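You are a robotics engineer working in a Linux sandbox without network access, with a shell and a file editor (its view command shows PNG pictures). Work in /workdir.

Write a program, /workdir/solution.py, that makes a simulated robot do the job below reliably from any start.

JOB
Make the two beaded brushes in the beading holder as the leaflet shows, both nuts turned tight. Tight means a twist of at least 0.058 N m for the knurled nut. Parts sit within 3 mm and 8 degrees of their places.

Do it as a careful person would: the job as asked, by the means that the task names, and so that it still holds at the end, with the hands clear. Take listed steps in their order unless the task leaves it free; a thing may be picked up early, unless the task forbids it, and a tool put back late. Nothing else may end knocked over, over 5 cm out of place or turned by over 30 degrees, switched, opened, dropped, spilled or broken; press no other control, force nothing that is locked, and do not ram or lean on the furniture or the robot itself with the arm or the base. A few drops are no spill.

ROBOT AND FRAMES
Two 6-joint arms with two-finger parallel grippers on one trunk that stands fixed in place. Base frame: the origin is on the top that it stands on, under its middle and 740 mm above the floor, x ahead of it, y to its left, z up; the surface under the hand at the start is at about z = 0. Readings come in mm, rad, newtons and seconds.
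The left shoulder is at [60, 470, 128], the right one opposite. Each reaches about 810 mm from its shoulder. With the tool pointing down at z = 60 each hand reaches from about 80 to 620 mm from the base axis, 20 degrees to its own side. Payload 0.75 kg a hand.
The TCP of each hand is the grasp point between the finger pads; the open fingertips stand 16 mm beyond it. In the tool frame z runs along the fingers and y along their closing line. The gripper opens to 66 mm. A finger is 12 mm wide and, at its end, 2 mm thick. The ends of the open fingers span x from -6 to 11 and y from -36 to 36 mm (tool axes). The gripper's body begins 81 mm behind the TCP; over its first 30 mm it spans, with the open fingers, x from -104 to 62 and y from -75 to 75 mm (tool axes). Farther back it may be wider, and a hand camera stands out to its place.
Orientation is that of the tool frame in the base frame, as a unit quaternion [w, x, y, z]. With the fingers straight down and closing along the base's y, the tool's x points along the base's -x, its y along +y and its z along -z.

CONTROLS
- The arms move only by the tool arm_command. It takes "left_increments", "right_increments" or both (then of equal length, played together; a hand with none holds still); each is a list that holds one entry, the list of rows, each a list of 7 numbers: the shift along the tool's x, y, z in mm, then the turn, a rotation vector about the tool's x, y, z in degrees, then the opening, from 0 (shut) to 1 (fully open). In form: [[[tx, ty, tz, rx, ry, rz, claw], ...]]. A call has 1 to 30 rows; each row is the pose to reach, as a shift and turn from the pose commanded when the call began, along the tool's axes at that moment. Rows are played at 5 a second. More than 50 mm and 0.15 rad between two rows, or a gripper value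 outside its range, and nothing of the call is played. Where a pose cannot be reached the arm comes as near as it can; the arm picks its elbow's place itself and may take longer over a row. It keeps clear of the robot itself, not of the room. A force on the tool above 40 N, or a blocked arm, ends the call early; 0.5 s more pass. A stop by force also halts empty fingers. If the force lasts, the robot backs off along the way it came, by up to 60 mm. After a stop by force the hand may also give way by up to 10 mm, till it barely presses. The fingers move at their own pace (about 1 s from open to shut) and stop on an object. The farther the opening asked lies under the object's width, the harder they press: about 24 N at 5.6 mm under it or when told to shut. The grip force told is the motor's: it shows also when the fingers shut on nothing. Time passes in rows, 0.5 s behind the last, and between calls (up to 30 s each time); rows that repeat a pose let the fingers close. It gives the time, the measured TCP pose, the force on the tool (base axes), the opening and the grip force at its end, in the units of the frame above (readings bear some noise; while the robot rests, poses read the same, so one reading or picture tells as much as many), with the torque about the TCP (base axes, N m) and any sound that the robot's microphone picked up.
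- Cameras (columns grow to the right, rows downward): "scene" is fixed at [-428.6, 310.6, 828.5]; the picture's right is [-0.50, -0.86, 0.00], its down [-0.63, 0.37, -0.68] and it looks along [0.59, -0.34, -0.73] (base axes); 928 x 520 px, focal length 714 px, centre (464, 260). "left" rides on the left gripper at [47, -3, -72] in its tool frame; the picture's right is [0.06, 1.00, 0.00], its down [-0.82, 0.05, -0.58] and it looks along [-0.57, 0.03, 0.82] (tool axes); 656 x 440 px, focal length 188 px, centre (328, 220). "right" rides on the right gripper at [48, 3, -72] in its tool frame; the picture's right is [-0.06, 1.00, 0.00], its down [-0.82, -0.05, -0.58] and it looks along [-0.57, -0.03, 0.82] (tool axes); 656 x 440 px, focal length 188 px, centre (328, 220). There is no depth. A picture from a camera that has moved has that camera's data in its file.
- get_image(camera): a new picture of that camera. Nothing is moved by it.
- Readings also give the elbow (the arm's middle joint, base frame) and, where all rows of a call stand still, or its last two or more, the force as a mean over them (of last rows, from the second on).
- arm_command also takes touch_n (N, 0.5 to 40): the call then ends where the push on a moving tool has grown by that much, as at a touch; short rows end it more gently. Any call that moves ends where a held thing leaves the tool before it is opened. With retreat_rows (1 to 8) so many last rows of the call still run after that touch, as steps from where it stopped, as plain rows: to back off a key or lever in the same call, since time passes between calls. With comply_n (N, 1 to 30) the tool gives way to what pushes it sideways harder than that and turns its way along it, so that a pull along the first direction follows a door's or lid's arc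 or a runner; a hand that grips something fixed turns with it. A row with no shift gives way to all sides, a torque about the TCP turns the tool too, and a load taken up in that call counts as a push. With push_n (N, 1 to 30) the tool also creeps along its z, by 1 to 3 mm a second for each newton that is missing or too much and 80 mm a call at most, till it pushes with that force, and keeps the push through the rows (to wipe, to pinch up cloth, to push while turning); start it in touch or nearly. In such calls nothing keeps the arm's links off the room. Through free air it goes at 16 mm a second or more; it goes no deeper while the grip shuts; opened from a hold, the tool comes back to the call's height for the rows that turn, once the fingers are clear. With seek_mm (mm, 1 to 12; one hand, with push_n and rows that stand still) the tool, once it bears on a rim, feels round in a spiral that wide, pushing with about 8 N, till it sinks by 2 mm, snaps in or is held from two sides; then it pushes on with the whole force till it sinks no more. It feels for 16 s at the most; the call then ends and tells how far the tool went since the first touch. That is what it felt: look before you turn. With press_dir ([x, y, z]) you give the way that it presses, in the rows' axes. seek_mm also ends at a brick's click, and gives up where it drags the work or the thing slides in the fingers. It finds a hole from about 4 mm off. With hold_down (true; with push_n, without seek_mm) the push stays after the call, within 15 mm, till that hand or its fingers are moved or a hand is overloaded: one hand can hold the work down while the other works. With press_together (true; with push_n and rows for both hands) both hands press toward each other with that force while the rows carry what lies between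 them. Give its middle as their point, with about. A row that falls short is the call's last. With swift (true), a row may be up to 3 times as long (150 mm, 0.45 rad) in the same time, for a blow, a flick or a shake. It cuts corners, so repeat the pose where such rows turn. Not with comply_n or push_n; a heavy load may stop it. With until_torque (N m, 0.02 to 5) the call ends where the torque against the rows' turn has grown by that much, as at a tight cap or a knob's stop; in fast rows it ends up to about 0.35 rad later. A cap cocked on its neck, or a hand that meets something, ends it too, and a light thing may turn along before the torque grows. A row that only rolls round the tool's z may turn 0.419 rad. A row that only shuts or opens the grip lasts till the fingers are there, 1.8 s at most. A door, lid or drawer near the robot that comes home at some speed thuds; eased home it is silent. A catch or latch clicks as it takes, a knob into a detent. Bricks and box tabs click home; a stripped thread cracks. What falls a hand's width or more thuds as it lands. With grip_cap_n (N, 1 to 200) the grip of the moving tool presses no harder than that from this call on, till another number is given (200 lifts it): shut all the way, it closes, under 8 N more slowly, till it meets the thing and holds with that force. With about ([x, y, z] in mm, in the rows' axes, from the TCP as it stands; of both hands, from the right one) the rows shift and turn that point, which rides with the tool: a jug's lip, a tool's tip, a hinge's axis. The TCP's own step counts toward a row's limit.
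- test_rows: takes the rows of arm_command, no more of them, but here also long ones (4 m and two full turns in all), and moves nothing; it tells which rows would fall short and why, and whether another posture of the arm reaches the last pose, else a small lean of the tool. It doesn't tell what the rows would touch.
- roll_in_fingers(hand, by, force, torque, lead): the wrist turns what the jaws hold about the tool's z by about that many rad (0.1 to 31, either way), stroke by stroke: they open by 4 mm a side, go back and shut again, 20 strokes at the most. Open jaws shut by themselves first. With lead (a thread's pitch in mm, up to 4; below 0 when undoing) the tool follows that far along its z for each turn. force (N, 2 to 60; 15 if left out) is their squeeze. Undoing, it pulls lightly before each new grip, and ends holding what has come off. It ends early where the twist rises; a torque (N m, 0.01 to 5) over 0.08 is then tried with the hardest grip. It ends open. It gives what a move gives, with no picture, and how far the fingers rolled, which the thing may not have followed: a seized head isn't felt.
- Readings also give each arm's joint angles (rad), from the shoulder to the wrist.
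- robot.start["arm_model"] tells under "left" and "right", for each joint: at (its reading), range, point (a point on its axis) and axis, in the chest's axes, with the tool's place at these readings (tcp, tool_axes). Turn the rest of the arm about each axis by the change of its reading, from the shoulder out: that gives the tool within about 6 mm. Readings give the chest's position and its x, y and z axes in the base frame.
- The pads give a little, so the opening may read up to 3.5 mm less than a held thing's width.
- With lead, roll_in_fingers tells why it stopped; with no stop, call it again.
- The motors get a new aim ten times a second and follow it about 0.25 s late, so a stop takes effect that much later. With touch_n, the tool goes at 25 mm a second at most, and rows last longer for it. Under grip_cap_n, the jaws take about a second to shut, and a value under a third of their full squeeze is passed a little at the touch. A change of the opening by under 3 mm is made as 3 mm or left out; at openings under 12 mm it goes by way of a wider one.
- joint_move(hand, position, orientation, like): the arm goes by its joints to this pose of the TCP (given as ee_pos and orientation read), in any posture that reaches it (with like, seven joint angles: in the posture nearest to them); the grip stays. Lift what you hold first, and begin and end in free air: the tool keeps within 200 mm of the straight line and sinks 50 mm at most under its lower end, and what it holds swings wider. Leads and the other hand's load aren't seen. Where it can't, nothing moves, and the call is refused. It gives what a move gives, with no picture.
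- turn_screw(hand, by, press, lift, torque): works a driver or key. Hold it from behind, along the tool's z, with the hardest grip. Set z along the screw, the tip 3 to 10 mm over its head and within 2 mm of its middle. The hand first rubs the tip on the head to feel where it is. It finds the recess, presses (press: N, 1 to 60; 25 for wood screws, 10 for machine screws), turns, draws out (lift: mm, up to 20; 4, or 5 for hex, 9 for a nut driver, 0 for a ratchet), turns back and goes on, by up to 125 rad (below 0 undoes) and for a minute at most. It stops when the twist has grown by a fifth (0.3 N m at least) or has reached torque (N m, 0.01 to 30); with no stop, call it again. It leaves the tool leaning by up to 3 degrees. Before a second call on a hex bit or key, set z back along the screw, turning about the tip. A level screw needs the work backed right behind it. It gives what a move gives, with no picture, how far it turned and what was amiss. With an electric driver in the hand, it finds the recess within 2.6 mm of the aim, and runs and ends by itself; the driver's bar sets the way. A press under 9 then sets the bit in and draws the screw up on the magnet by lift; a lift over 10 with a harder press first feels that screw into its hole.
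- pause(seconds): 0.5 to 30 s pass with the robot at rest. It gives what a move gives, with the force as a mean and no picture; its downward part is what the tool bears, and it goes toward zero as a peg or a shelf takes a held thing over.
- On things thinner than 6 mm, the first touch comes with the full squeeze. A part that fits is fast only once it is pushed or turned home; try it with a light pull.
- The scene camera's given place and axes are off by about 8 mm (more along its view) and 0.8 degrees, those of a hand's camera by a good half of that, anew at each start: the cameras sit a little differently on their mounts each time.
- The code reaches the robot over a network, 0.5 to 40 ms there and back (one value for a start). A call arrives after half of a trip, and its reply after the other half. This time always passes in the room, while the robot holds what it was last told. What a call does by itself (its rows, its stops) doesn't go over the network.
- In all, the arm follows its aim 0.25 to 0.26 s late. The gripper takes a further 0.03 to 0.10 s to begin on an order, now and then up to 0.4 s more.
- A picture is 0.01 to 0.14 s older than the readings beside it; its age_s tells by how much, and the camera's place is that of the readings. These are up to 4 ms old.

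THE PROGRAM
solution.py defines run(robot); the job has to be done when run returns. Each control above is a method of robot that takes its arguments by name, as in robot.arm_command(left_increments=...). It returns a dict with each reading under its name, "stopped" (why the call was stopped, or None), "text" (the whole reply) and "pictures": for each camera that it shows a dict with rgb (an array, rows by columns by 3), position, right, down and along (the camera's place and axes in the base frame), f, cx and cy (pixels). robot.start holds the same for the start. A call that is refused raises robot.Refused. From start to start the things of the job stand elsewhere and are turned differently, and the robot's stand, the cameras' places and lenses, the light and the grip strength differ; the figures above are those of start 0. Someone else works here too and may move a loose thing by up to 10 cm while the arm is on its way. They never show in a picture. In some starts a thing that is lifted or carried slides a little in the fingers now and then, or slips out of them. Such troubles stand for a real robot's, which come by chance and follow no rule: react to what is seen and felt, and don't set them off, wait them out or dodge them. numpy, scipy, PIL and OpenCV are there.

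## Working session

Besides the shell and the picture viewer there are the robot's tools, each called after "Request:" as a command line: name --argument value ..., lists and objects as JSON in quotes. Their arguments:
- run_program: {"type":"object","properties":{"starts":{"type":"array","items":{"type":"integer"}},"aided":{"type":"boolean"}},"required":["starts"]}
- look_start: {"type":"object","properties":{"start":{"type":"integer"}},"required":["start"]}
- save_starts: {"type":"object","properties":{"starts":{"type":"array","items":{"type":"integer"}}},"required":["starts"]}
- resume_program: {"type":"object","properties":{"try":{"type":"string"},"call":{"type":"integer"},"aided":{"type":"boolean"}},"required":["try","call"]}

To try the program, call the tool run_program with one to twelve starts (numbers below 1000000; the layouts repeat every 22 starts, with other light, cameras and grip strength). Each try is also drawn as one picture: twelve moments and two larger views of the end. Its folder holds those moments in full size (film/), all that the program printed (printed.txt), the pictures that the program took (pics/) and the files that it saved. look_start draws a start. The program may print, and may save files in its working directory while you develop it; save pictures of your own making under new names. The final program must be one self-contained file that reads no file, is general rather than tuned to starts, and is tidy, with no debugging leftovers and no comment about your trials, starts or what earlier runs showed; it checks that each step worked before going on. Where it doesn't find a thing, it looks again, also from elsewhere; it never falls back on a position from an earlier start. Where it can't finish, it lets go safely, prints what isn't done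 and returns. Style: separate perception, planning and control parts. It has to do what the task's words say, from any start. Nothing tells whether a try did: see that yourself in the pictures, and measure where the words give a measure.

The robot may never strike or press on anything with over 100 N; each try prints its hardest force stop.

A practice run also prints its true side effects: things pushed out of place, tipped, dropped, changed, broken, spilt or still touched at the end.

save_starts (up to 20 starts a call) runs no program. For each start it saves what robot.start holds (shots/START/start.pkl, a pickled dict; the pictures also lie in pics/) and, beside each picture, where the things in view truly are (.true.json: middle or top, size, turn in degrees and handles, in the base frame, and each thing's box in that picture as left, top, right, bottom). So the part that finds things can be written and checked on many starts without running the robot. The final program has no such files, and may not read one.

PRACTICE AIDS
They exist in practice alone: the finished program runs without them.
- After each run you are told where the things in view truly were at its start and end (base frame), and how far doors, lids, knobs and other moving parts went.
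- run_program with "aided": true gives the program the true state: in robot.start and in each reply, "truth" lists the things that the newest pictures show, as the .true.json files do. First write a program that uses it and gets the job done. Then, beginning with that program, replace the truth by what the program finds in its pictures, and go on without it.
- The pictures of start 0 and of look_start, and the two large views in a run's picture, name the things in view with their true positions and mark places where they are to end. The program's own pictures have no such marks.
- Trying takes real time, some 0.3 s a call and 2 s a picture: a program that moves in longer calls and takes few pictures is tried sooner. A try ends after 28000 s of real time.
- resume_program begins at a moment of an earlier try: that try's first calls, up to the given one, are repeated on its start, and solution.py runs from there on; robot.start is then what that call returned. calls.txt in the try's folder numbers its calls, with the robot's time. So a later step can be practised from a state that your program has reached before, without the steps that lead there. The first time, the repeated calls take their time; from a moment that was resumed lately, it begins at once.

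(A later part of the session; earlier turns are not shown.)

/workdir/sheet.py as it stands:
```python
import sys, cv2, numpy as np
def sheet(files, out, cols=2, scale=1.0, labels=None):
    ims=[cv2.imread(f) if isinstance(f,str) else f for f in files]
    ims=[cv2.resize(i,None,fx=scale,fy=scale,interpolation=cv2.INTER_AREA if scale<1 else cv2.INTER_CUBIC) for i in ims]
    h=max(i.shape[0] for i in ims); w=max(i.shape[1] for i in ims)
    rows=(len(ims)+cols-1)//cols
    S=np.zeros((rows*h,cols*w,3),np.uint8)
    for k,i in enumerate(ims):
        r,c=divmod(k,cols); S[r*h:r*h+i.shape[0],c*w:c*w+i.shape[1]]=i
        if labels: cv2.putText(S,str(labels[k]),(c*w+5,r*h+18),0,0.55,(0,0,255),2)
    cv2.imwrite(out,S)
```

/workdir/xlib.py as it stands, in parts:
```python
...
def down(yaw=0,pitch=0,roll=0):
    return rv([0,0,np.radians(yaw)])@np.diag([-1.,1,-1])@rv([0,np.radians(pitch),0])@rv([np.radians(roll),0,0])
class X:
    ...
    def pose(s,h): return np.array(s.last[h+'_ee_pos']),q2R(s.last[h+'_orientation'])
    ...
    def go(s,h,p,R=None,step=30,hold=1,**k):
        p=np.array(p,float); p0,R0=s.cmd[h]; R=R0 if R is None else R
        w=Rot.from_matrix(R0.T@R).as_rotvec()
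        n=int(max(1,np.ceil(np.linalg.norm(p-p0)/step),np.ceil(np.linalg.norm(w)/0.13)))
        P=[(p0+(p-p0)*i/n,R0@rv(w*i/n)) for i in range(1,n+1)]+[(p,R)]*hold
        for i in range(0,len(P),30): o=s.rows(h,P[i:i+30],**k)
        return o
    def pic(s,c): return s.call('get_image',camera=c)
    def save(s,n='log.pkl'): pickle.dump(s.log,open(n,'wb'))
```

Request:
run_program --starts '[4]' --aided true

```text
start 4: the program ran to its end; ended at 30 s after 30 calls; force stops 0; side effects: none; picture: runs/004_start4/film.png
truly, at the start (base frame, mm): pink blush brush middle [172.0, -247.0, 26.0], turned -90.0 degrees; pink round bead middle [283.0, 10.0, 9.0], turned -121.0 degrees; gold disc bead middle [91.0, 50.0, 5.0], turned 17.0 degrees; white cube bead middle [52.0, 95.0, 8.0], turned 8.0 degrees; purple barrel bead middle [183.0, 460.0, 10.0], turned -50.0 degrees; brown contour brush middle [172.0, -323.0, 26.0], turned -90.0 degrees; teal cube bead middle [77.0, 339.0, 8.0], turned 15.0 degrees; yellow barrel bead middle [357.0, 323.0, 10.0], turned -167.0 degrees; silver disc bead middle [89.0, -165.0, 5.0], turned -179.0 degrees; blue round bead middle [283.0, 228.0, 9.0], turned 132.0 degrees; knurled nut middle [38.0, -128.0, 9.0], turned -166.0 degrees; knurled nut middle [297.0, -231.0, 9.0], turned 19.0 degrees; notebook middle [625.0, -620.0, 7.0], turned -95.0 degrees; red round bead middle [136.0, 225.0, 17.0], turned -90.0 degrees; green cube bead middle [194.0, 171.0, 16.0], turned -90.0 degrees; leaflet middle [447.0, 58.0, 133.0], turned -80.0 degrees
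truly, at the end (base frame, mm): pink blush brush middle [172.0, -247.0, 26.0], turned -90.0 degrees; pink round bead middle [283.0, 10.0, 9.0], turned -121.0 degrees; gold disc bead middle [91.0, 50.0, 5.0], turned 17.0 degrees; white cube bead middle [52.0, 95.0, 8.0], turned 8.0 degrees; purple barrel bead middle [183.0, 460.0, 10.0], turned -50.0 degrees; brown contour brush middle [172.0, -323.0, 26.0], turned -90.0 degrees; teal cube bead middle [77.0, 339.0, 8.0], turned 15.0 degrees; yellow barrel bead middle [357.0, 323.0, 10.0], turned -167.0 degrees; silver disc bead middle [89.0, -165.0, 5.0], turned -179.0 degrees; blue round bead middle [283.0, 228.0, 9.0], turned 132.0 degrees; knurled nut middle [38.0, -128.0, 9.0], turned -166.0 degrees; knurled nut middle [297.0, -231.0, 9.0], turned 19.0 degrees; red round bead middle [136.0, 225.0, 17.0], turned -90.0 degrees; green cube bead middle [194.0, 171.0, 16.0], turned -90.0 degrees; leaflet middle [447.0, 58.0, 133.0], turned -80.0 degrees
7937927246 {'stopped': None, 'text': "right hand would fall short: row 3 (row 3: the arm would meet the robot's body; short by 451.0 mm and 0.0 rad; another posture of the arm reaches the last pose)", 'right hand would fall short': "row 3 (row 3: the arm would meet the robot's body; short by 451.0 mm and 0.0 rad; another posture of the arm reaches the last pose)", 'truth': [{'name': 'pink blush brush', 'centre': [172.0, -247.0, 26.0], 'size': [27.0, 27.0, 135.0], 'yaw': -90.0, 'tilt': 90, 'foot_top_z': [13.0, 40.0]}, {'name': 'pink round bead', 'centre': [283.0, 10.0, 9.0], 'size': [21.0, 21.0, 18.0], 'yaw': -121.0, 'tilt': 0, 'foot_top_z': [0.0, 18.0]}, {'name': 'gold disc bead', 'centre': [91.0, 50.0, 5.0], 'size': [24.0, 24.0, 10.0], 'yaw': 17.0, 'tilt': 0, 'foot_top_z':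 [0.0, 10.0]}, {'name': 'white cube bead', 'centre': [52.0, 95.0, 8.0], 'size': [16.0, 16.0, 16.0], 'yaw': 8.0, 'tilt': 0, 'foot_top_z': [0.0, 16.0]}, {'name': 'purple barrel bead', 'centre': [183.0, 460.0, 10.0], 'size': [17.0, 17.0, 20.0], 'yaw': -50.0, 'tilt': 0, 'foot_top_z': [0.0, 20.0]}, {'name': 'brown contour brush', 'centre': [172.0, -323.0, 26.0], 'size': [27.0, 27.0, 135.0], 'yaw': -90.0, 'tilt': 90, 'foot_top_z': [13.0, 40.0]}, {'name': 'teal cube bead', 'centre': [77.0, 339.0, 8.0], 'size': [16.0, 16.0, 16.0], 'yaw': 15.0, 'tilt': 0, 'foot_top_z': [0.0, 16.0]}, {'name': 'yellow barrel bead', 'centre': [357.0, 323.0, 10.0], 'size': [17.0, 17.0, 20.0], 'yaw': -167.0, 'tilt': 0, 'foot_top_z': [0.0, 20.0]}, {'name': 'silver disc bead', 'centre': [89.0, -165.0, 5.0], 'size': [24.0, 24.0, 10.0], 'yaw': -179.0, 'tilt': 0, 'foot_top_z': [0.0, 10.0]}, {'name': 'blue round bead', 'centre': [283.0, 228.0, 9.0], 'size': [21.0, 21.0, 18.0], 'yaw': 132.0, 'tilt': 0, 'foot_top_z': [0.0, 18.0]}, {'name': 'knurled nut', 'centre': [38.0, -128.0, 9.0], 'size': [18.0, 18.0, 17.0], 'yaw': -166.0, 'tilt': 0, 'foot_top_z': [0.0, 17.0]}, {'name': 'knurled nut', 'centre': [297.0, -231.0, 9.0], 'size': [18.0, 18.0, 17.0], 'yaw': 19.0, 'tilt': 0, 'foot_top_z': [0.0, 17.0]}, {'name': 'red round bead', 'centre': [136.0, 225.0, 17.0], 'size': [21.0, 21.0, 18.0], 'yaw': -90.0, 'tilt': 0, 'foot_top_z': [8.0, 26.0]}, {'name': 'green cube bead', 'centre': [194.0, 171.0, 16.0], 'size': [16.0, 16.0, 16.0], 'yaw': -90.0, 'tilt': 0, 'foot_top_z': [8.0, 24.0]}, {'name': 'leaflet', 'centre': [447.0, 58.0, 133.0], 'size': [420.0, 193.0, 265.0], 'yaw': -80.0, 'tilt': 0, 'foot_top_z': [0.0, 265.0]}], 'pictures': {}}
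```

```bash
cd /workdir; ls runs/004_start4 runs/004_start4/pics; cut -c1-900 runs/004_start4/printed.txt; head -5 runs/004_start4/calls.txt | cut -c1-300
```

```text
runs/004_start4:
calls.txt
film
film.png
log.pkl
pics
printed.txt
solution.py

runs/004_start4/pics:
000_left.json
000_left.png
000_right.json
000_right.png
000_scene.json
000_scene.png
002_left.json
002_left.png
005_left.json
005_left.png
007_left.json
007_left.png
009_left.json
009_left.png
012_left.json
012_left.png
014_left.json
014_left.png
016_left.json
016_left.png
019_left.json
019_left.png
020_scene.json
020_scene.png
024_right.json
024_right.png
026_right.json
026_right.png
028_right.json
028_right.png
031_right.json
031_right.png
033_right.json
033_right.png
034_scene.json
034_scene.png
/workdir/runs/004_start4 2 ['Refused', 'start']
0.8958773612976074 clock: 1.9
left_ee_pos: [199.5, 200.3, 263.3]
left_orientation: [0.003, -0.001, 1.0, -0.001]
left_wrist_force: [0.5, 0.0, 3.2]
left_moment: [0.12, 0.12, -0.02]
left_grip_width: 65.9
left_gripper_force: 0.0
left_joint angles: [1.096, -0.182, 0.0, 1.655, -0.003, 1.665, 1.096]
left_elbow: [61.9, 466.1, 434.0]
right_ee_pos: [396.2, -470.1, 204.9]
right_orientation: [-0.004, -0.003, 1.0, -0.001]
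right_wrist_force: [0.4, 0.1, 0.3]
right_moment: [-0.04, 0.1, 0.0]
right_grip_width: 65.9
right_gripper_force: 0.1
right_joint angles: [0.002, -0.068, 0.0, 1.728, -0.002, 1.491, -0.005]
right_elbow: [98.9, -470.0, 431.0]
left joints allow a turn about the tool's z of: [4.014, -1.92]
chest position: [0.0, -0.0, 128.1]
chest axes: [[1.0, 0.0, 0.0], [0.0, 1.0, 0.0], [0.0, 0.0, 1.0]] ['stopped', 'text', 'clock', 'left_ee_pos', 'left_orientation', 'left_wrist_force', 'left_moment', 'left_grip_width', 'left_gripper_force', 'left_joint angles', 'left_elbow', 'right_ee_pos', 'right_orientation', 'right_wrist_force', 'right_moment', 'right_grip_width', 'right_gripper_force', 'right_joint angles', 'right_elbow', "left joints allow a turn about the tool's z of", 'chest position', 'chest axes', 'truth', 'pictures'] []
0.3599374294281006 taken ['stopped', 'text', 'taken', 'truth', 'pictures']
[200, 40, 200] 1.52 5.3 [201.1, 43.0, 198.6] [-0.004, 0.706, 0.708, 0.005] [-3.6, 9.3, -4.0] [1.253, 0.325, 0.0, 1.23, -0.005, 1.599, -0.314]
[165, 40, 140] 0.67 6.6 [165.9, 40.5, 135.3] [-0.006, 0.706, 0.708, 0.007] [2.0, -6.0, 2.0] [1.332, 0.323, 0.0, 1.447, -0.007, 1.391, -0.237]
[165, 40, 100] 0.57 7.8 [165.5, 39.8, 103.9] [0.003, 0.707, 0.707, 0.002] [0.4, -1.8, 3.1] [1.333, 0.337, 0.0, 1.531, -0.007, 1.271, -0.236]
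[165, 0, 140] 1.5 11.1 [167.0, 2.5, 137.7] [0.001, 0.0, 1.0, 0.003] [-2.1, 9.4, -2.5] [1.347, 0.445, 0.0, 1.246, -0.002, 1.456, 1.346]
[165, 0, 140] 0.96 13.2 [166.2, 1.8, 138.1] [0.0, 0.382, 0.924, 0.005] [-1.9, 7.5, -2.1] [1.349, 0.449, 0.0, 1.237, -0.005, 1.463, 0.565]
[130, 100, 140] 0.7 14.8 [130.9, 96.7, 129.7] [-0.155, 0.491, 0.852, 0.096] [1.6, -9.7, 0.5] [1.335, 0.347, 0.0, 1.473, 0.093, 1.679, 0.283]
[200, 40, 220] 1.11 17.3 [199.1, 40.9, 216.2] [-0.001, 0.003, 1.0, 0.006] [-2.6, 7.5, -2.9] [1.258, 0.333, 0.0, 1.157, 0.0, 1.663, 1.251]
[200, -285, 200] 1.07 22.8 [200.8, -283.8, 197.6] [0.0, -0.002, 1.0, -0.006] [4.0, 3.7, 2.3] [0.929, -0.403, 0.0, 2.073, -0.007, 1.482, 0.925]
[172, -247, 100] 0.68 24.4 [174.3, -247.5, 102.4] [0.006, -0.001, 1.0, 0.002] [-0.6, 1.1, 4.2] [1.103, -0.265, 0.0, 2.288, -0.01, 1.11, 1.105]
[172, -247, 70] 0.42 25.3 [174.1, -246.8, 73.6] [0.006, -0.001, 1.0, 0.001] [0.8, 0.2, 3.7] [1.105, -0.209, 0.0, 2.346, -0.01, 1.0, 1.108]
[172, -285, 100] 1.37 28.6 [174.9, -284.5, 97.5] [-0.003, -0.706, 0.708, -0.009] [3.1, 6.3, -1.0] [1.031, -0.358, 0.0, 2.386, -0.017, 1.122, -0.532]
[172, -247, 70] 0.53 29.8 [172.7, -252.7, 69.1] [0.001, 0.707, -0.707, 0.007] [-2.3, -4.6, 0.9] [1.105, -0.211, 0.0, 2.363, -0.017, 0.997, -0.459]
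0.1672987937927246 {'stopped': None, 'text': "right hand would fall short: row 3 (row 3: the arm would meet the robot's body; short by 451.0 mm and 0.0 rad; another posture of the arm reaches the last pose)", 'right hand would fall short': "row 3 (row 3: the arm would meet the robot's body; short by 451.0 mm and 0.0 rad; another posture of the arm reaches the last pose)", 'truth': [{'name': 'pink blush brush', 'centre': [172.0, -247.0, 26.0], 'size': [27.0, 27.0, 135.0], 'yaw': -90.0, 'tilt': 90, 'foot_top_z': [13.0, 40.0]}, {'name': 'pink round bead', 'centre': [283.0, 10.0, 9.0], 'size': [21.0, 21.0, 18.0], 'yaw': -121.0, 'tilt': 0, 'foot_top_z': [0.0, 18.0]}, {'name': 'gold disc bead', 'centre': [91.0, 50.0, 5.0], 'size': [24.0, 24.0, 10.0], 'yaw': 17.0, 'tilt': 0, 'foot_top_z': [0.0, 10.0]}, {'name': 'white cube bead', 'centre': [52.0, 95.0, 8.0], 'size': [16.0, 16.0, 16.0], 'yaw': 8
1 1.9 s arm_command
2 2.0 s get_image
3 5.3 s arm_command
4 5.3 s get_image
5 6.6 s arm_command
```

```bash
cd /workdir; python3 -c "
from sheet import *
d='runs/004_start4/pics/'
L=['005_left','007_left','009_left','012_left','014_left','016_left','024_right','028_right','033_right']
sheet([d+l+'.png' for l in L],'v/a.png',3,1,L)
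"
```

```text
(no output)
```

View /workdir/v/a.png

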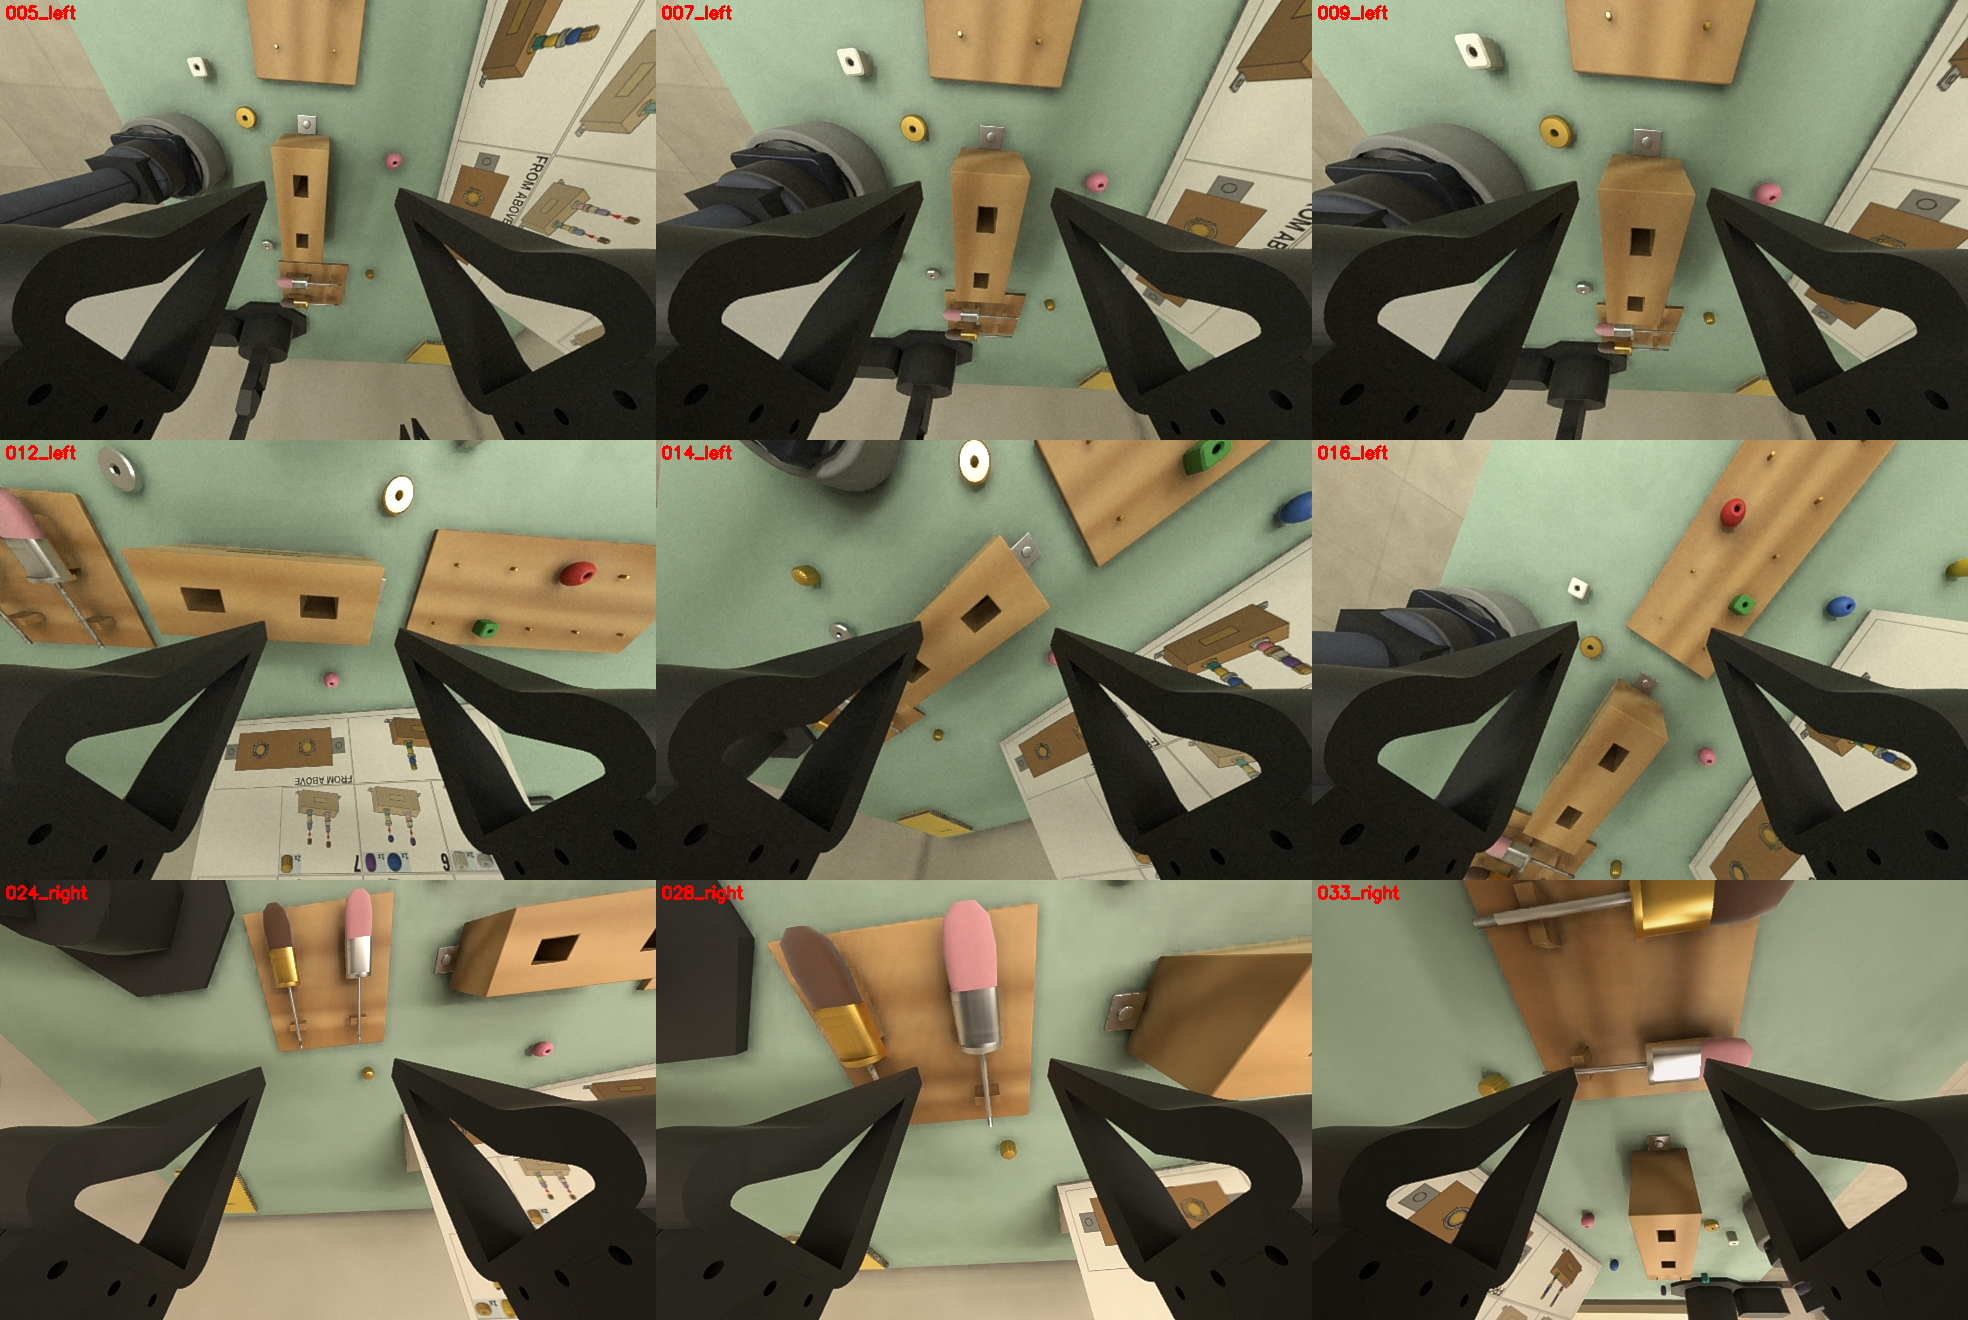

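```bash
cd /workdir; python3 -c "
from sheet import *
d='runs/004_start4/pics/'
def c(n,x,y,w,h,s): return cv2.resize(cv2.imread(d+n+'.png')[y:y+h,x:x+w],None,fx=s,fy=s,interpolation=cv2.INTER_CUBIC)
sheet([c('028_right',100,0,300,290,3),c('033_right',150,0,300,230,3)],'v/a.png',2)
"
```

```text
(no output)
```

View /workdir/v/a.png

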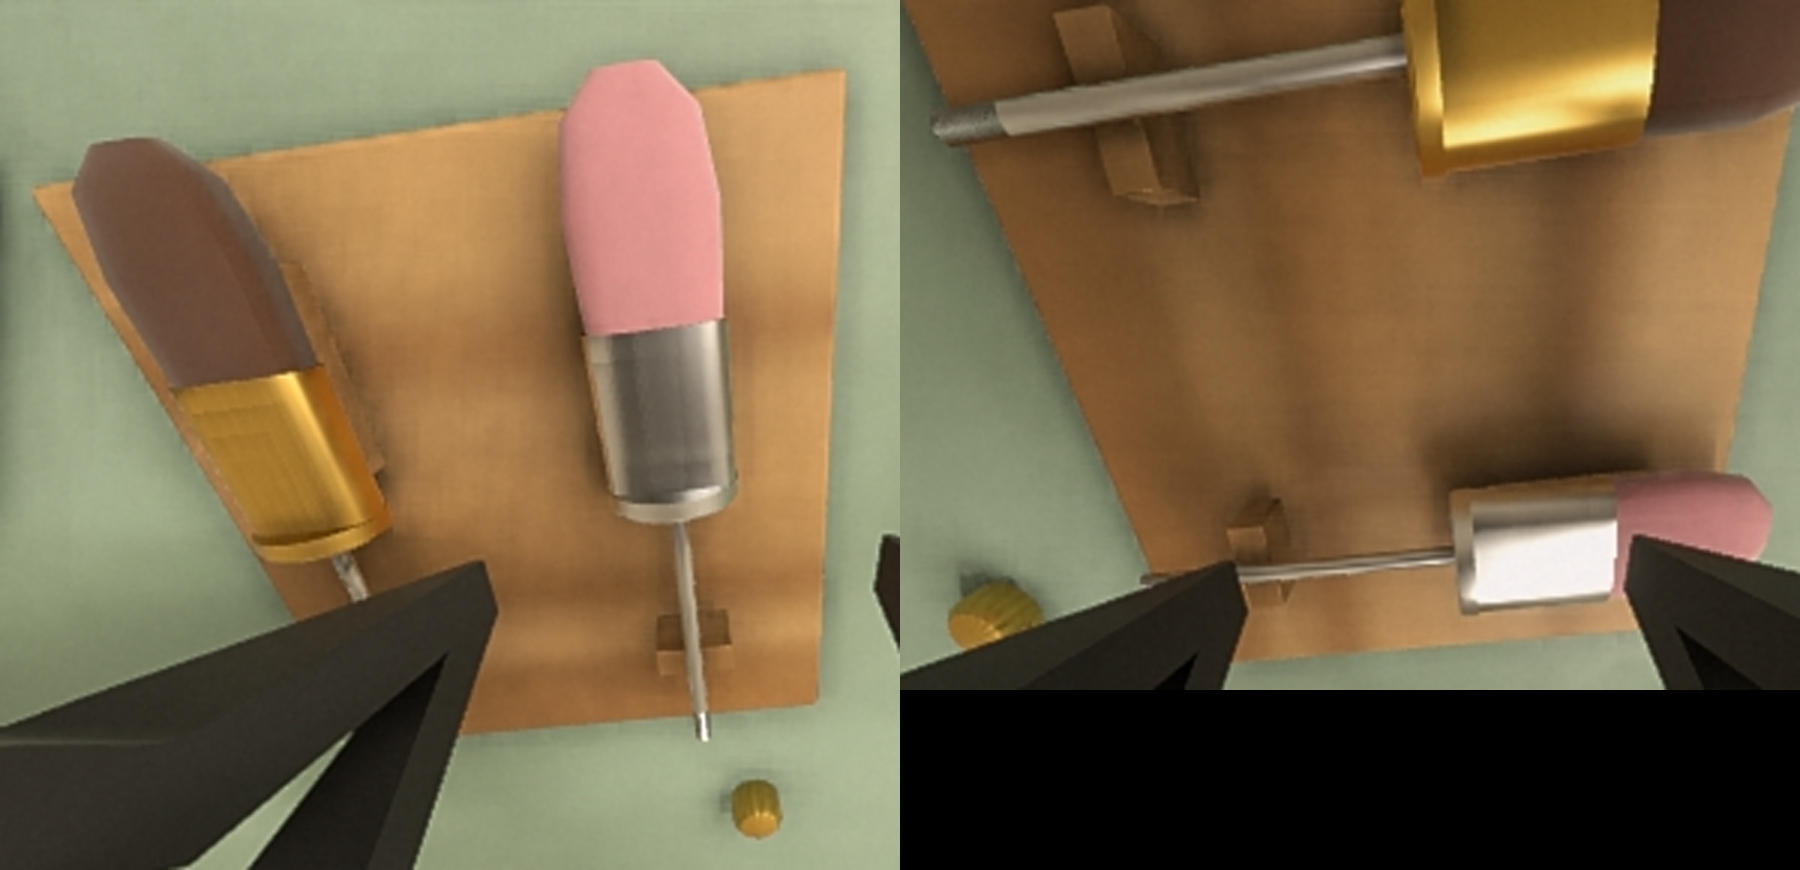

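```bash
cd /workdir; cat > dv.py <<'E'
import pickle, numpy as np, cv2, json, glob
from sheet import sheet
from scipy.spatial.transform import Rotation as Rot
np.set_printoptions(precision=2,suppress=True,linewidth=170)
def q2R(q): return Rot.from_quat([q[1],q[2],q[3],q[0]]).as_matrix()
def load_pics(run):
    log=pickle.load(open(f'{run}/log.pkl','rb')); out=[]; last=None
    for i,(n,k,o) in enumerate(log):
        if 'left_ee_pos' in o: last=o
        for c,p in o.get('pictures',{}).items():
            out.append(dict(cam=c,i=i,read=last,**p))
    return out
def camR(p):
    R=np.stack([p['right'],p['down'],p['along']],1); u,s,vt=np.linalg.svd(R); return u@vt
def proj(P,c,R,f,cx,cy):
    Q=(np.asarray(P,float)-c)@R
    return Q[...,:2]/Q[...,2:]*f+[cx,cy]
def box(c,s):
    x,y,z=c; a,b,h=s; V=np.array([[x+i*a/2,y+j*b/2,z+k*h] for k in (0,1) for i,j in((-1,-1),(1,-1),(1,1),(-1,1))])
    return [(V[i],V[j]) for i,j in [(0,1),(1,2),(2,3),(3,0),(4,5),(5,6),(6,7),(7,4),(0,4),(1,5),(2,6),(3,7)]]
E
cat > t1.py <<'E'
from dv import *
P=load_pics('runs/004_start4')
S=box((165,0,0),(56,170,68))+box((165,40,68),(18,25,0))+box((165,-40,68),(18,25,0))+box((165,225,0),(100,270,8))+box((170,-285,0),(150,130,6))
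ims=[]
for p in [p for p in P if p['i']>0 and p['cam']!='scene'][1:10]:
    im=p['rgb'][:,:,::-1].copy(); R=camR(p)
    for a,b in S:
        Q=np.linspace(a,b,20); Q=Q[((Q-p['position'])@R)[:,2]>10]
        if len(Q)>1: cv2.polylines(im,[np.int32(proj(Q,p['position'],R,p['f'],p['cx'],p['cy'])*16)],False,(255,0,0),1,cv2.LINE_AA,4)
    ims.append(im)
sheet(ims,'v/a.png',3)
E
python3 t1.py
```

```text
(no output)
```

View /workdir/v/a.png

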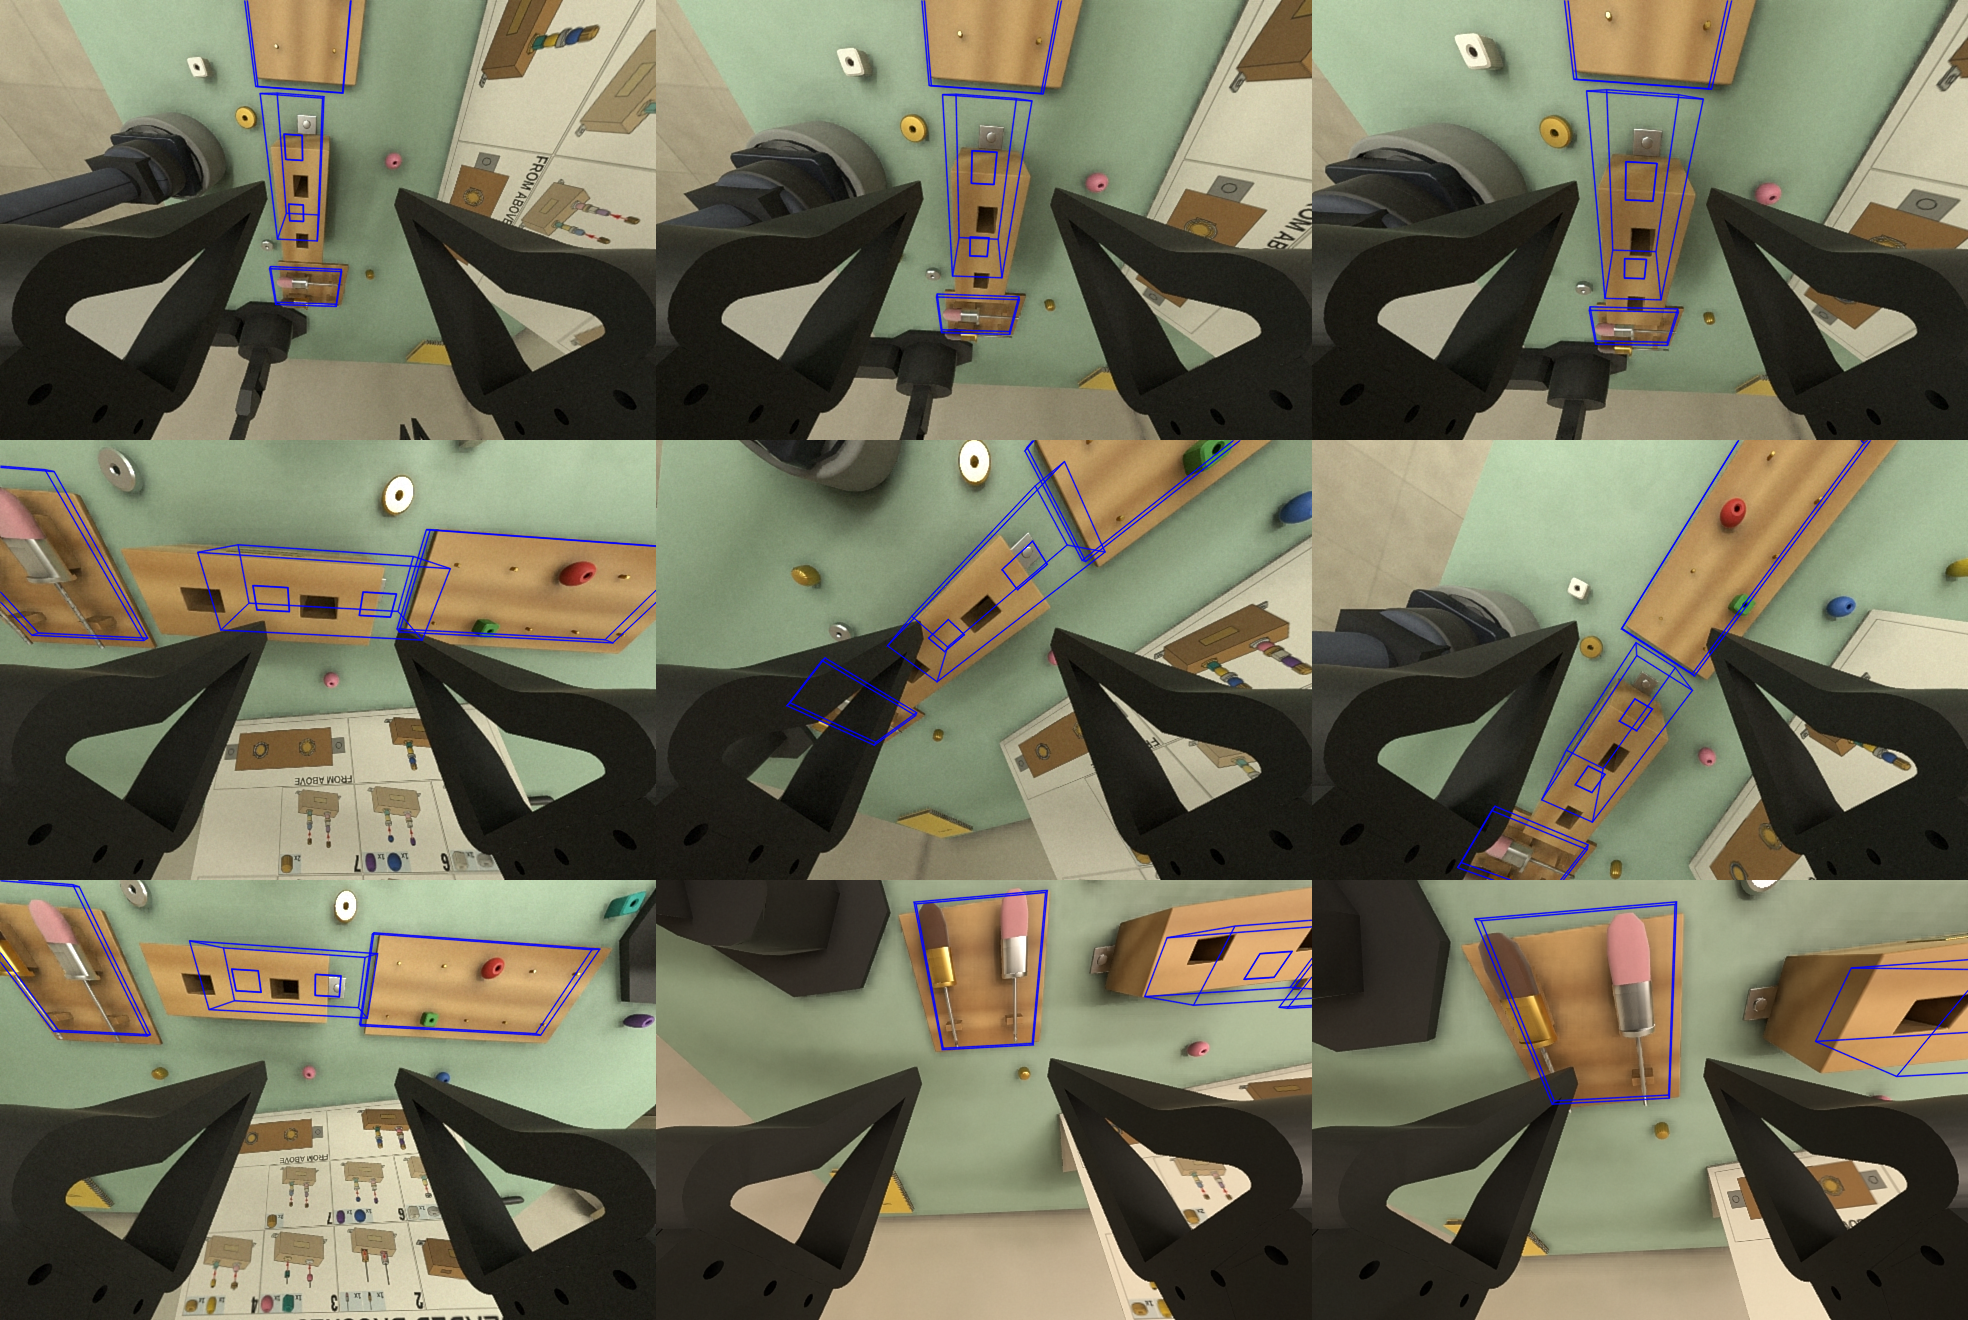

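```bash
cd /workdir; cat > exp2.py <<'E'
def run(robot):
    x=X(robot); rng=np.random.default_rng(1)
    x.pic('scene')
    for h,sg in (('left',1),('right',-1)):
        x.go(h,[220,sg*250,280],down(0))
        for k in range(36):
            p=np.array([rng.uniform(150,230),-45+sg*rng.uniform(-10,300),rng.uniform(110,210)])
            R=down(-sg*rng.uniform(-20,130),rng.uniform(-25,25)*(k%2),rng.uniform(-20,20)*(k%2))
            o=x.go(h,p,R,hold=2)
            e=x.pose(h); print(h,k,np.round(e[0]-p,1),np.round(np.degrees(Rot.from_matrix(R.T@e[1]).as_rotvec()),1))
            if np.linalg.norm(e[0]-p)>25: print(o['text'][-400:]); x.cmd[h]=e
            x.pic(h)
        x.go(h,[260,sg*330,300],down(0))
        for c in (1,.8,.6,.45,.35,.3,.25,.15,.06,0):
            x.claw[h]=c; o=x.go(h,[260,sg*330,300],down(0),hold=4); print(c,o[h+'_grip_width'],o[h+'_gripper_force'],o['clock']); x.pic(h)
    x.save()
E
cat xlib.py exp2.py > solution.py
```

```text
(no output)
```

Request:
run_program --starts '[4,26]'

```text
start 4: the program ran to its end; ended at 235 s after 189 calls; force stops 0; side effects: none; picture: runs/005_start4/film.png
truly, at the start (base frame, mm): pink blush brush middle [172.0, -247.0, 26.0], turned -90.0 degrees; pink round bead middle [283.0, 10.0, 9.0], turned -121.0 degrees; gold disc bead middle [91.0, 50.0, 5.0], turned 17.0 degrees; white cube bead middle [52.0, 95.0, 8.0], turned 8.0 degrees; purple barrel bead middle [183.0, 460.0, 10.0], turned -50.0 degrees; brown contour brush middle [172.0, -323.0, 26.0], turned -90.0 degrees; teal cube bead middle [77.0, 339.0, 8.0], turned 15.0 degrees; yellow barrel bead middle [357.0, 323.0, 10.0], turned -167.0 degrees; silver disc bead middle [89.0, -165.0, 5.0], turned -179.0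 degrees; blue round bead middle [283.0, 228.0, 9.0], turned 132.0 degrees; knurled nut middle [38.0, -128.0, 9.0], turned -166.0 degrees; knurled nut middle [297.0, -231.0, 9.0], turned 19.0 degrees; notebook middle [625.0, -620.0, 7.0], turned -95.0 degrees; red round bead middle [136.0, 225.0, 17.0], turned -90.0 degrees; green cube bead middle [194.0, 171.0, 16.0], turned -90.0 degrees; leaflet middle [447.0, 58.0, 133.0], turned -80.0 degrees
truly, at the end (base frame, mm): pink blush brush middle [172.0, -247.0, 26.0], turned -90.0 degrees; pink round bead middle [283.0, 10.0, 9.0], turned -121.0 degrees; gold disc bead middle [91.0, 50.0, 5.0], turned 17.0 degrees; white cube bead middle [52.0, 95.0, 8.0], turned 8.0 degrees; purple barrel bead middle [183.0, 460.0, 10.0], turned -50.0 degrees; brown contour brush middle [172.0, -323.0, 26.0], turned -90.0 degrees; teal cube bead middle [77.0, 339.0, 8.0], turned 15.0 degrees; yellow barrel bead middle [357.0, 323.0, 10.0], turned -167.0 degrees; silver disc bead middle [89.0, -165.0, 5.0], turned -179.0 degrees; blue round bead middle [283.0, 228.0, 9.0], turned 132.0 degrees; knurled nut middle [38.0, -128.0, 9.0], turned -166.0 degrees; knurled nut middle [297.0, -231.0, 9.0], turned 19.0 degrees; red round bead middle [136.0, 225.0, 17.0], turned -90.0 degrees; green cube bead middle [194.0, 171.0, 16.0], turned -90.0 degrees; leaflet middle [447.0, 58.0, 133.0], turned -80.0 degrees
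2 [ -2.7  13.1 -11.7] [ 0.6 -0.7 -0.8]
left 23 [-4.1 18.7 -5.8] [ 0.3 -0.4 -1.2]
left 24 [ -2.8  12.6 -10.8] [ 0.2 -0.6 -0.7]
left 25 [-3.  16.5 -6.8] [-0.5 -0.8 -0.3]
left 26 [-1.9 16.6 -4.9] [-0.  -0.9 -0.6]
left 27 [ -2.3  14.3 -10.8] [ 0.4  0.3 -0.4]
left 28 [-1.6 12.8 -9.4] [ 1.  -0.2 -0.7]
left 29 [-3.  14.5 -5.4] [ 1.  -0.6 -0.8]
left 30 [ -3.   13.4 -14.3] [ 0.5  0.2 -0.7]
left 31 [-3.1 16.4 -3.8] [ 0.2 -0.6 -0.2]
left 32 [-2.7 12.6 -9.5] [ 0.7  0.4 -0.5]
left 33 [-0.8 17.8 -5.1] [ 0.7 -0.7 -0.4]
left 34 [ -4.2  11.8 -10.8] [ 0.3  0.8 -0.5]
left 35 [-1.8 12.  -9.1] [ 0.1 -0.8 -0.7]
1 65.9 0.0 101.3
0.8 52.9 0.0 103.0
0.6 39.9 0.0 104.8
0.45 30.0 0.1 106.5
0.35 23.1 0.0 108.3
0.3 19.9 0.2 109.8
0.25 16.0 0.0 111.3
0.15 10.1 0.0 113.1
0.06 4.0 0.0 114.8
0 0.0 26.3 116.6
right 0 [ 0.7 -3.7 -3.6] [1.1 0.6 0.6]
right 1 [ 1.2 -0.3 -6.1] [0.4 1.3 0.2]
right 2 [ 2.5 -1.4 -2.8] [ 0.8  0.2 -0. ]
right 3 [ 1.8  5.9 -4.2] [-0.1  1.   0.4]
right 4 [ 1.4 -0.8 -3.3] [0.6 0.3 0. ]
right 5 [-0.1 -0.9 -4.3] [0.9 0.5 0.5]
right 6 [-0.6  0.5 -4.2] [ 1.2  0.9 -0.3]
right 7 [ 0.9 -3.5 -2.4] [0.5 0.9 0.7]
right 8 [ 1.4 -5.4 -2.7] [-0.2  1.   0. ]
right 9 [  1.4   3.4 -10.1] [-0.2  1.7  0. ]
right 10 [ 0.8  0.4 -5.2] [ 1.2  0.2 -0.3]
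right 11 [ 2.1 -0.  -4.8] [-0.2  1.7  0. ]
right 12 [ 1.2 -0.3 -4.1] [ 1.2 -0.3 -0.3]
right 13 [-1.4 -1.7 -1.6] [0.6 0.5 0. ]
right 14 [ 0.3 -2.2 -1.9] [ 0.8 -0.3  0.2]
right 15 [-1.6 -1.5 -1.3] [ 0.4 -0.6 -0.2]
right 16 [ 1.6 -3.4 -1.8] [-0.1  1.1  0.4]
right 17 [  2.5  -1.1 -14.3] [ 2.1 -0.1  0.7]
right 18 [ 1.7 -1.5 -3.8] [ 0.3 -0.6 -0. ]
right 19 [ 1.9  3.4 -6.3] [ 1.3 -0.1  0.2]
right 20 [ 0.  -1.1 -2.4] [0.4 0.5 0.1]
right 21 [  2.6   0.3 -11.7] [ 1.1  1.5 -0. ]
right 22 [ 0.   1.4 -3. ] [-0.   1.1  0.2]
right 23 [-2.1 -3.5 -1.9] [ 0.9  0.3 -0.3]
right 24 [ 0.4 -1.1 -3. ] [0.3 0.8 0.1]
right 25 [ 0.3  0.4 -8. ] [ 0.7  1.5 -0.2]
right 26 [-0.2 -1.4 -2.2] [ 1.  -0.2 -0.4]
right 27 [-0.5  0.8 -2.5] [-0.5  1.3 -0.1]
right 28 [-0.9 -3.6 -2.5] [ 0.9  0.5 -0.3]
right 29 [ 0.4  1.2 -4.8] [-0.5  1.4  0.6]
right 30 [-0.2 -3.1 -1.6] [ 0.7 -0.1  0. ]
right 31 [ 0.2 -2.4 -1.9] [ 0.8 -0.5  0. ]
right 32 [  0.7   0.7 -12.9] [ 2.3 -0.2 -0.3]
right 33 [ 0.7 -1.5 -2.8] [0.6 0.6 0.9]
right 34 [-1.5  1.7 -5.6] [-0.   1.7  0.2]
right 35 [ 0.7  0.4 -8.7] [ 1.6 -0.5 -0.3]
1 65.9 0.0 220.3
0.8 52.9 0.1 222.0
0.6 39.9 0.1 223.8
0.45 30.0 0.0 225.5
0.35 23.1 0.0 227.2
0.3 19.9 0.1 228.8
0.25 17.0 0.2 230.3
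0.15 10.1 0.0 232.1
0.06 4.0 0.0 233.6
0 0.0 25.6 235.2

start 26: the program ran to its end; ended at 234 s after 189 calls; force stops 0; side effects: none; picture: runs/005_start26/film.png
truly, at the start (base frame, mm): pink blush brush middle [172.0, -247.0, 26.0], turned -90.0 degrees; pink round bead middle [283.0, 10.0, 9.0], turned -121.0 degrees; gold disc bead middle [91.0, 50.0, 5.0], turned 17.0 degrees; white cube bead middle [52.0, 95.0, 8.0], turned 8.0 degrees; purple barrel bead middle [183.0, 460.0, 10.0], turned -50.0 degrees; brown contour brush middle [172.0, -323.0, 26.0], turned -90.0 degrees; teal cube bead middle [77.0, 339.0, 8.0], turned 15.0 degrees; yellow barrel bead middle [357.0, 323.0, 10.0], turned -167.0 degrees; silver disc bead middle [89.0, -165.0, 5.0], turned -179.0 degrees; blue round bead middle [283.0, 228.0, 9.0], turned 132.0 degrees; knurled nut middle [38.0, -128.0, 9.0], turned -166.0 degrees; knurled nut middle [297.0, -231.0, 9.0], turned 19.0 degrees; notebook middle [625.0, -620.0, 7.0], turned -95.0 degrees; red round bead middle [136.0, 225.0, 17.0], turned -90.0 degrees; green cube bead middle [194.0, 171.0, 16.0], turned -90.0 degrees; leaflet middle [447.0, 58.0, 133.0], turned -80.0 degrees
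truly, at the end (base frame, mm): pink blush brush middle [172.0, -247.0, 26.0], turned -90.0 degrees; pink round bead middle [283.0, 10.0, 9.0], turned -121.0 degrees; gold disc bead middle [91.0, 50.0, 5.0], turned 17.0 degrees; white cube bead middle [52.0, 95.0, 8.0], turned 8.0 degrees; purple barrel bead middle [183.0, 460.0, 10.0], turned -50.0 degrees; brown contour brush middle [172.0, -323.0, 26.0], turned -90.0 degrees; teal cube bead middle [77.0, 339.0, 8.0], turned 15.0 degrees; yellow barrel bead middle [357.0, 323.0, 10.0], turned -167.0 degrees; silver disc bead middle [89.0, -165.0, 5.0], turned -179.0 degrees; blue round bead middle [283.0, 228.0, 9.0], turned 132.0 degrees; knurled nut middle [38.0, -128.0, 9.0], turned -166.0 degrees; knurled nut middle [297.0, -231.0, 9.0], turned 19.0 degrees; red round bead middle [136.0, 225.0, 17.0], turned -90.0 degrees; green cube bead middle [194.0, 171.0, 16.0], turned -90.0 degrees; leaflet middle [447.0, 58.0, 133.0], turned -80.0 degrees
6]
left 22 [ -1.4  13.6 -10.6] [ 0.4 -0.9 -0.7]
left 23 [-0.6 17.7 -3.3] [ 0.6 -0.4 -1. ]
left 24 [-2.5 11.  -9.7] [-0.  -1.  -0.9]
left 25 [-4.4 17.2 -3.8] [-0.7 -1.1 -0.5]
left 26 [-0.2 17.  -2.9] [-0.3 -1.2 -0.8]
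left 27 [ -1.9  12.9 -10.7] [ 0.4 -0.  -0.3]
left 28 [-2.   9.8 -6.1] [ 1.  -0.6 -0.9]
left 29 [-3.7 16.  -5.9] [ 1.2 -1.  -0.8]
left 30 [ -0.8  12.8 -13.1] [ 0.4  0.1 -0.7]
left 31 [-0.8 17.  -2.2] [ 0.3 -1.4 -0.2]
left 32 [ -1.3  14.2 -10.2] [ 0.4  0.1 -0.9]
left 33 [ 2.7 16.2 -3.9] [ 0.8 -0.7 -0.4]
left 34 [ -3.6  12.  -11.2] [ 0.6  0.5 -0.9]
left 35 [-0.5 11.4 -7.7] [ 0.  -0.8 -1. ]
1 65.9 0.0 100.6
0.8 53.0 0.0 102.3
0.6 40.1 0.0 104.1
0.45 30.0 0.0 105.8
0.35 23.0 0.0 107.5
0.3 19.9 0.1 109.0
0.25 16.0 0.1 110.6
0.15 10.1 0.1 112.3
0.06 4.0 0.2 114.0
0 0.0 25.6 115.7
right 0 [ 2.  -2.9 -5.1] [1.2 0.7 0.2]
right 1 [ 1.3  0.3 -8. ] [0.4 1.5 0.4]
right 2 [ 2.7 -2.6 -3.1] [ 1.1 -0.1  0.1]
right 3 [ 0.3  3.  -6. ] [-0.1  0.7  0.5]
right 4 [2.3 0.4 0.5] [ 0.5 -0.1  0.1]
right 5 [ 0.4 -1.9 -0.9] [1.  0.4 0.3]
right 6 [ 0.5 -1.7 -5.6] [ 1.2  0.8 -0.2]
right 7 [ 1.6 -2.6 -3.1] [0.7 0.7 0.5]
right 8 [ 1.7 -2.9 -5.3] [0.  1.3 0. ]
right 9 [  4.9   2.2 -11. ] [ 0.2  1.5 -0. ]
right 10 [ 1.5  0.8 -5.2] [ 1.3 -0.1 -0.5]
right 11 [ 0.6 -0.4 -5. ] [-0.   1.6  0.2]
right 12 [ 1.8  0.6 -4.6] [ 1.3 -0.8 -0.5]
right 13 [-1.9 -1.4 -2. ] [ 1.   0.6 -0.1]
right 14 [-0.1 -2.9 -2.6] [ 0.9 -0.  -0.1]
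right 15 [-1.1 -2.  -2. ] [ 0.5 -0.7 -0.2]
right 16 [ 2.7 -2.5 -1.7] [0.4 1.1 0.5]
right 17 [  3.3  -0.6 -14.8] [ 1.9 -0.3  0.5]
right 18 [ 1.2 -2.2 -3. ] [ 0.3 -0.8  0.1]
right 19 [ 2.   2.9 -7.9] [1.4 0.  0.4]
right 20 [-0.7 -2.7 -4.2] [0.5 0.9 0.1]
right 21 [  2.5  -0.4 -13. ] [ 1.2  1.6 -0.1]
right 22 [ 2.3  1.4 -4.8] [ 0.2  1.2 -0. ]
right 23 [-1.6 -3.  -2.2] [ 1.   0.3 -0.4]
right 24 [ 0.8 -0.1 -2.9] [0.4 1.  0.3]
right 25 [ 2.8  1.9 -6.2] [ 1.   1.5 -0.2]
right 26 [ 0.3 -2.2 -2.6] [ 1.2 -0.4 -0.4]
right 27 [ 0.1 -0.7 -1.8] [-0.3  1.3  0.1]
right 28 [-0.9 -4.6 -0.7] [ 0.9  0.5 -0.3]
right 29 [ 0.7 -0.6 -4.7] [-0.3  1.2  0.3]
right 30 [ 1.4 -4.4 -2.1] [ 0.9 -0.4  0. ]
right 31 [ 0.6 -3.5 -0.5] [ 0.8 -0.4 -0.1]
right 32 [ -1.    1.6 -13.6] [ 2.3 -0.1 -0.3]
right 33 [-0.3 -0.5 -3.4] [0.8 0.4 0.9]
right 34 [-2.   1.6 -9.5] [0.3 1.9 0. ]
right 35 [ 0.3 -1.7 -8.8] [ 1.5  0.  -0.5]
1 65.9 0.0 218.8
0.8 53.0 0.1 220.5
0.6 40.1 0.1 222.2
0.45 30.0 0.0 223.9
0.35 23.0 0.0 225.7
0.3 19.9 0.0 227.2
0.25 16.0 0.1 228.7
0.15 10.1 0.1 230.4
0.06 4.0 0.1 232.2
0 0.0 25.5 233.9
```

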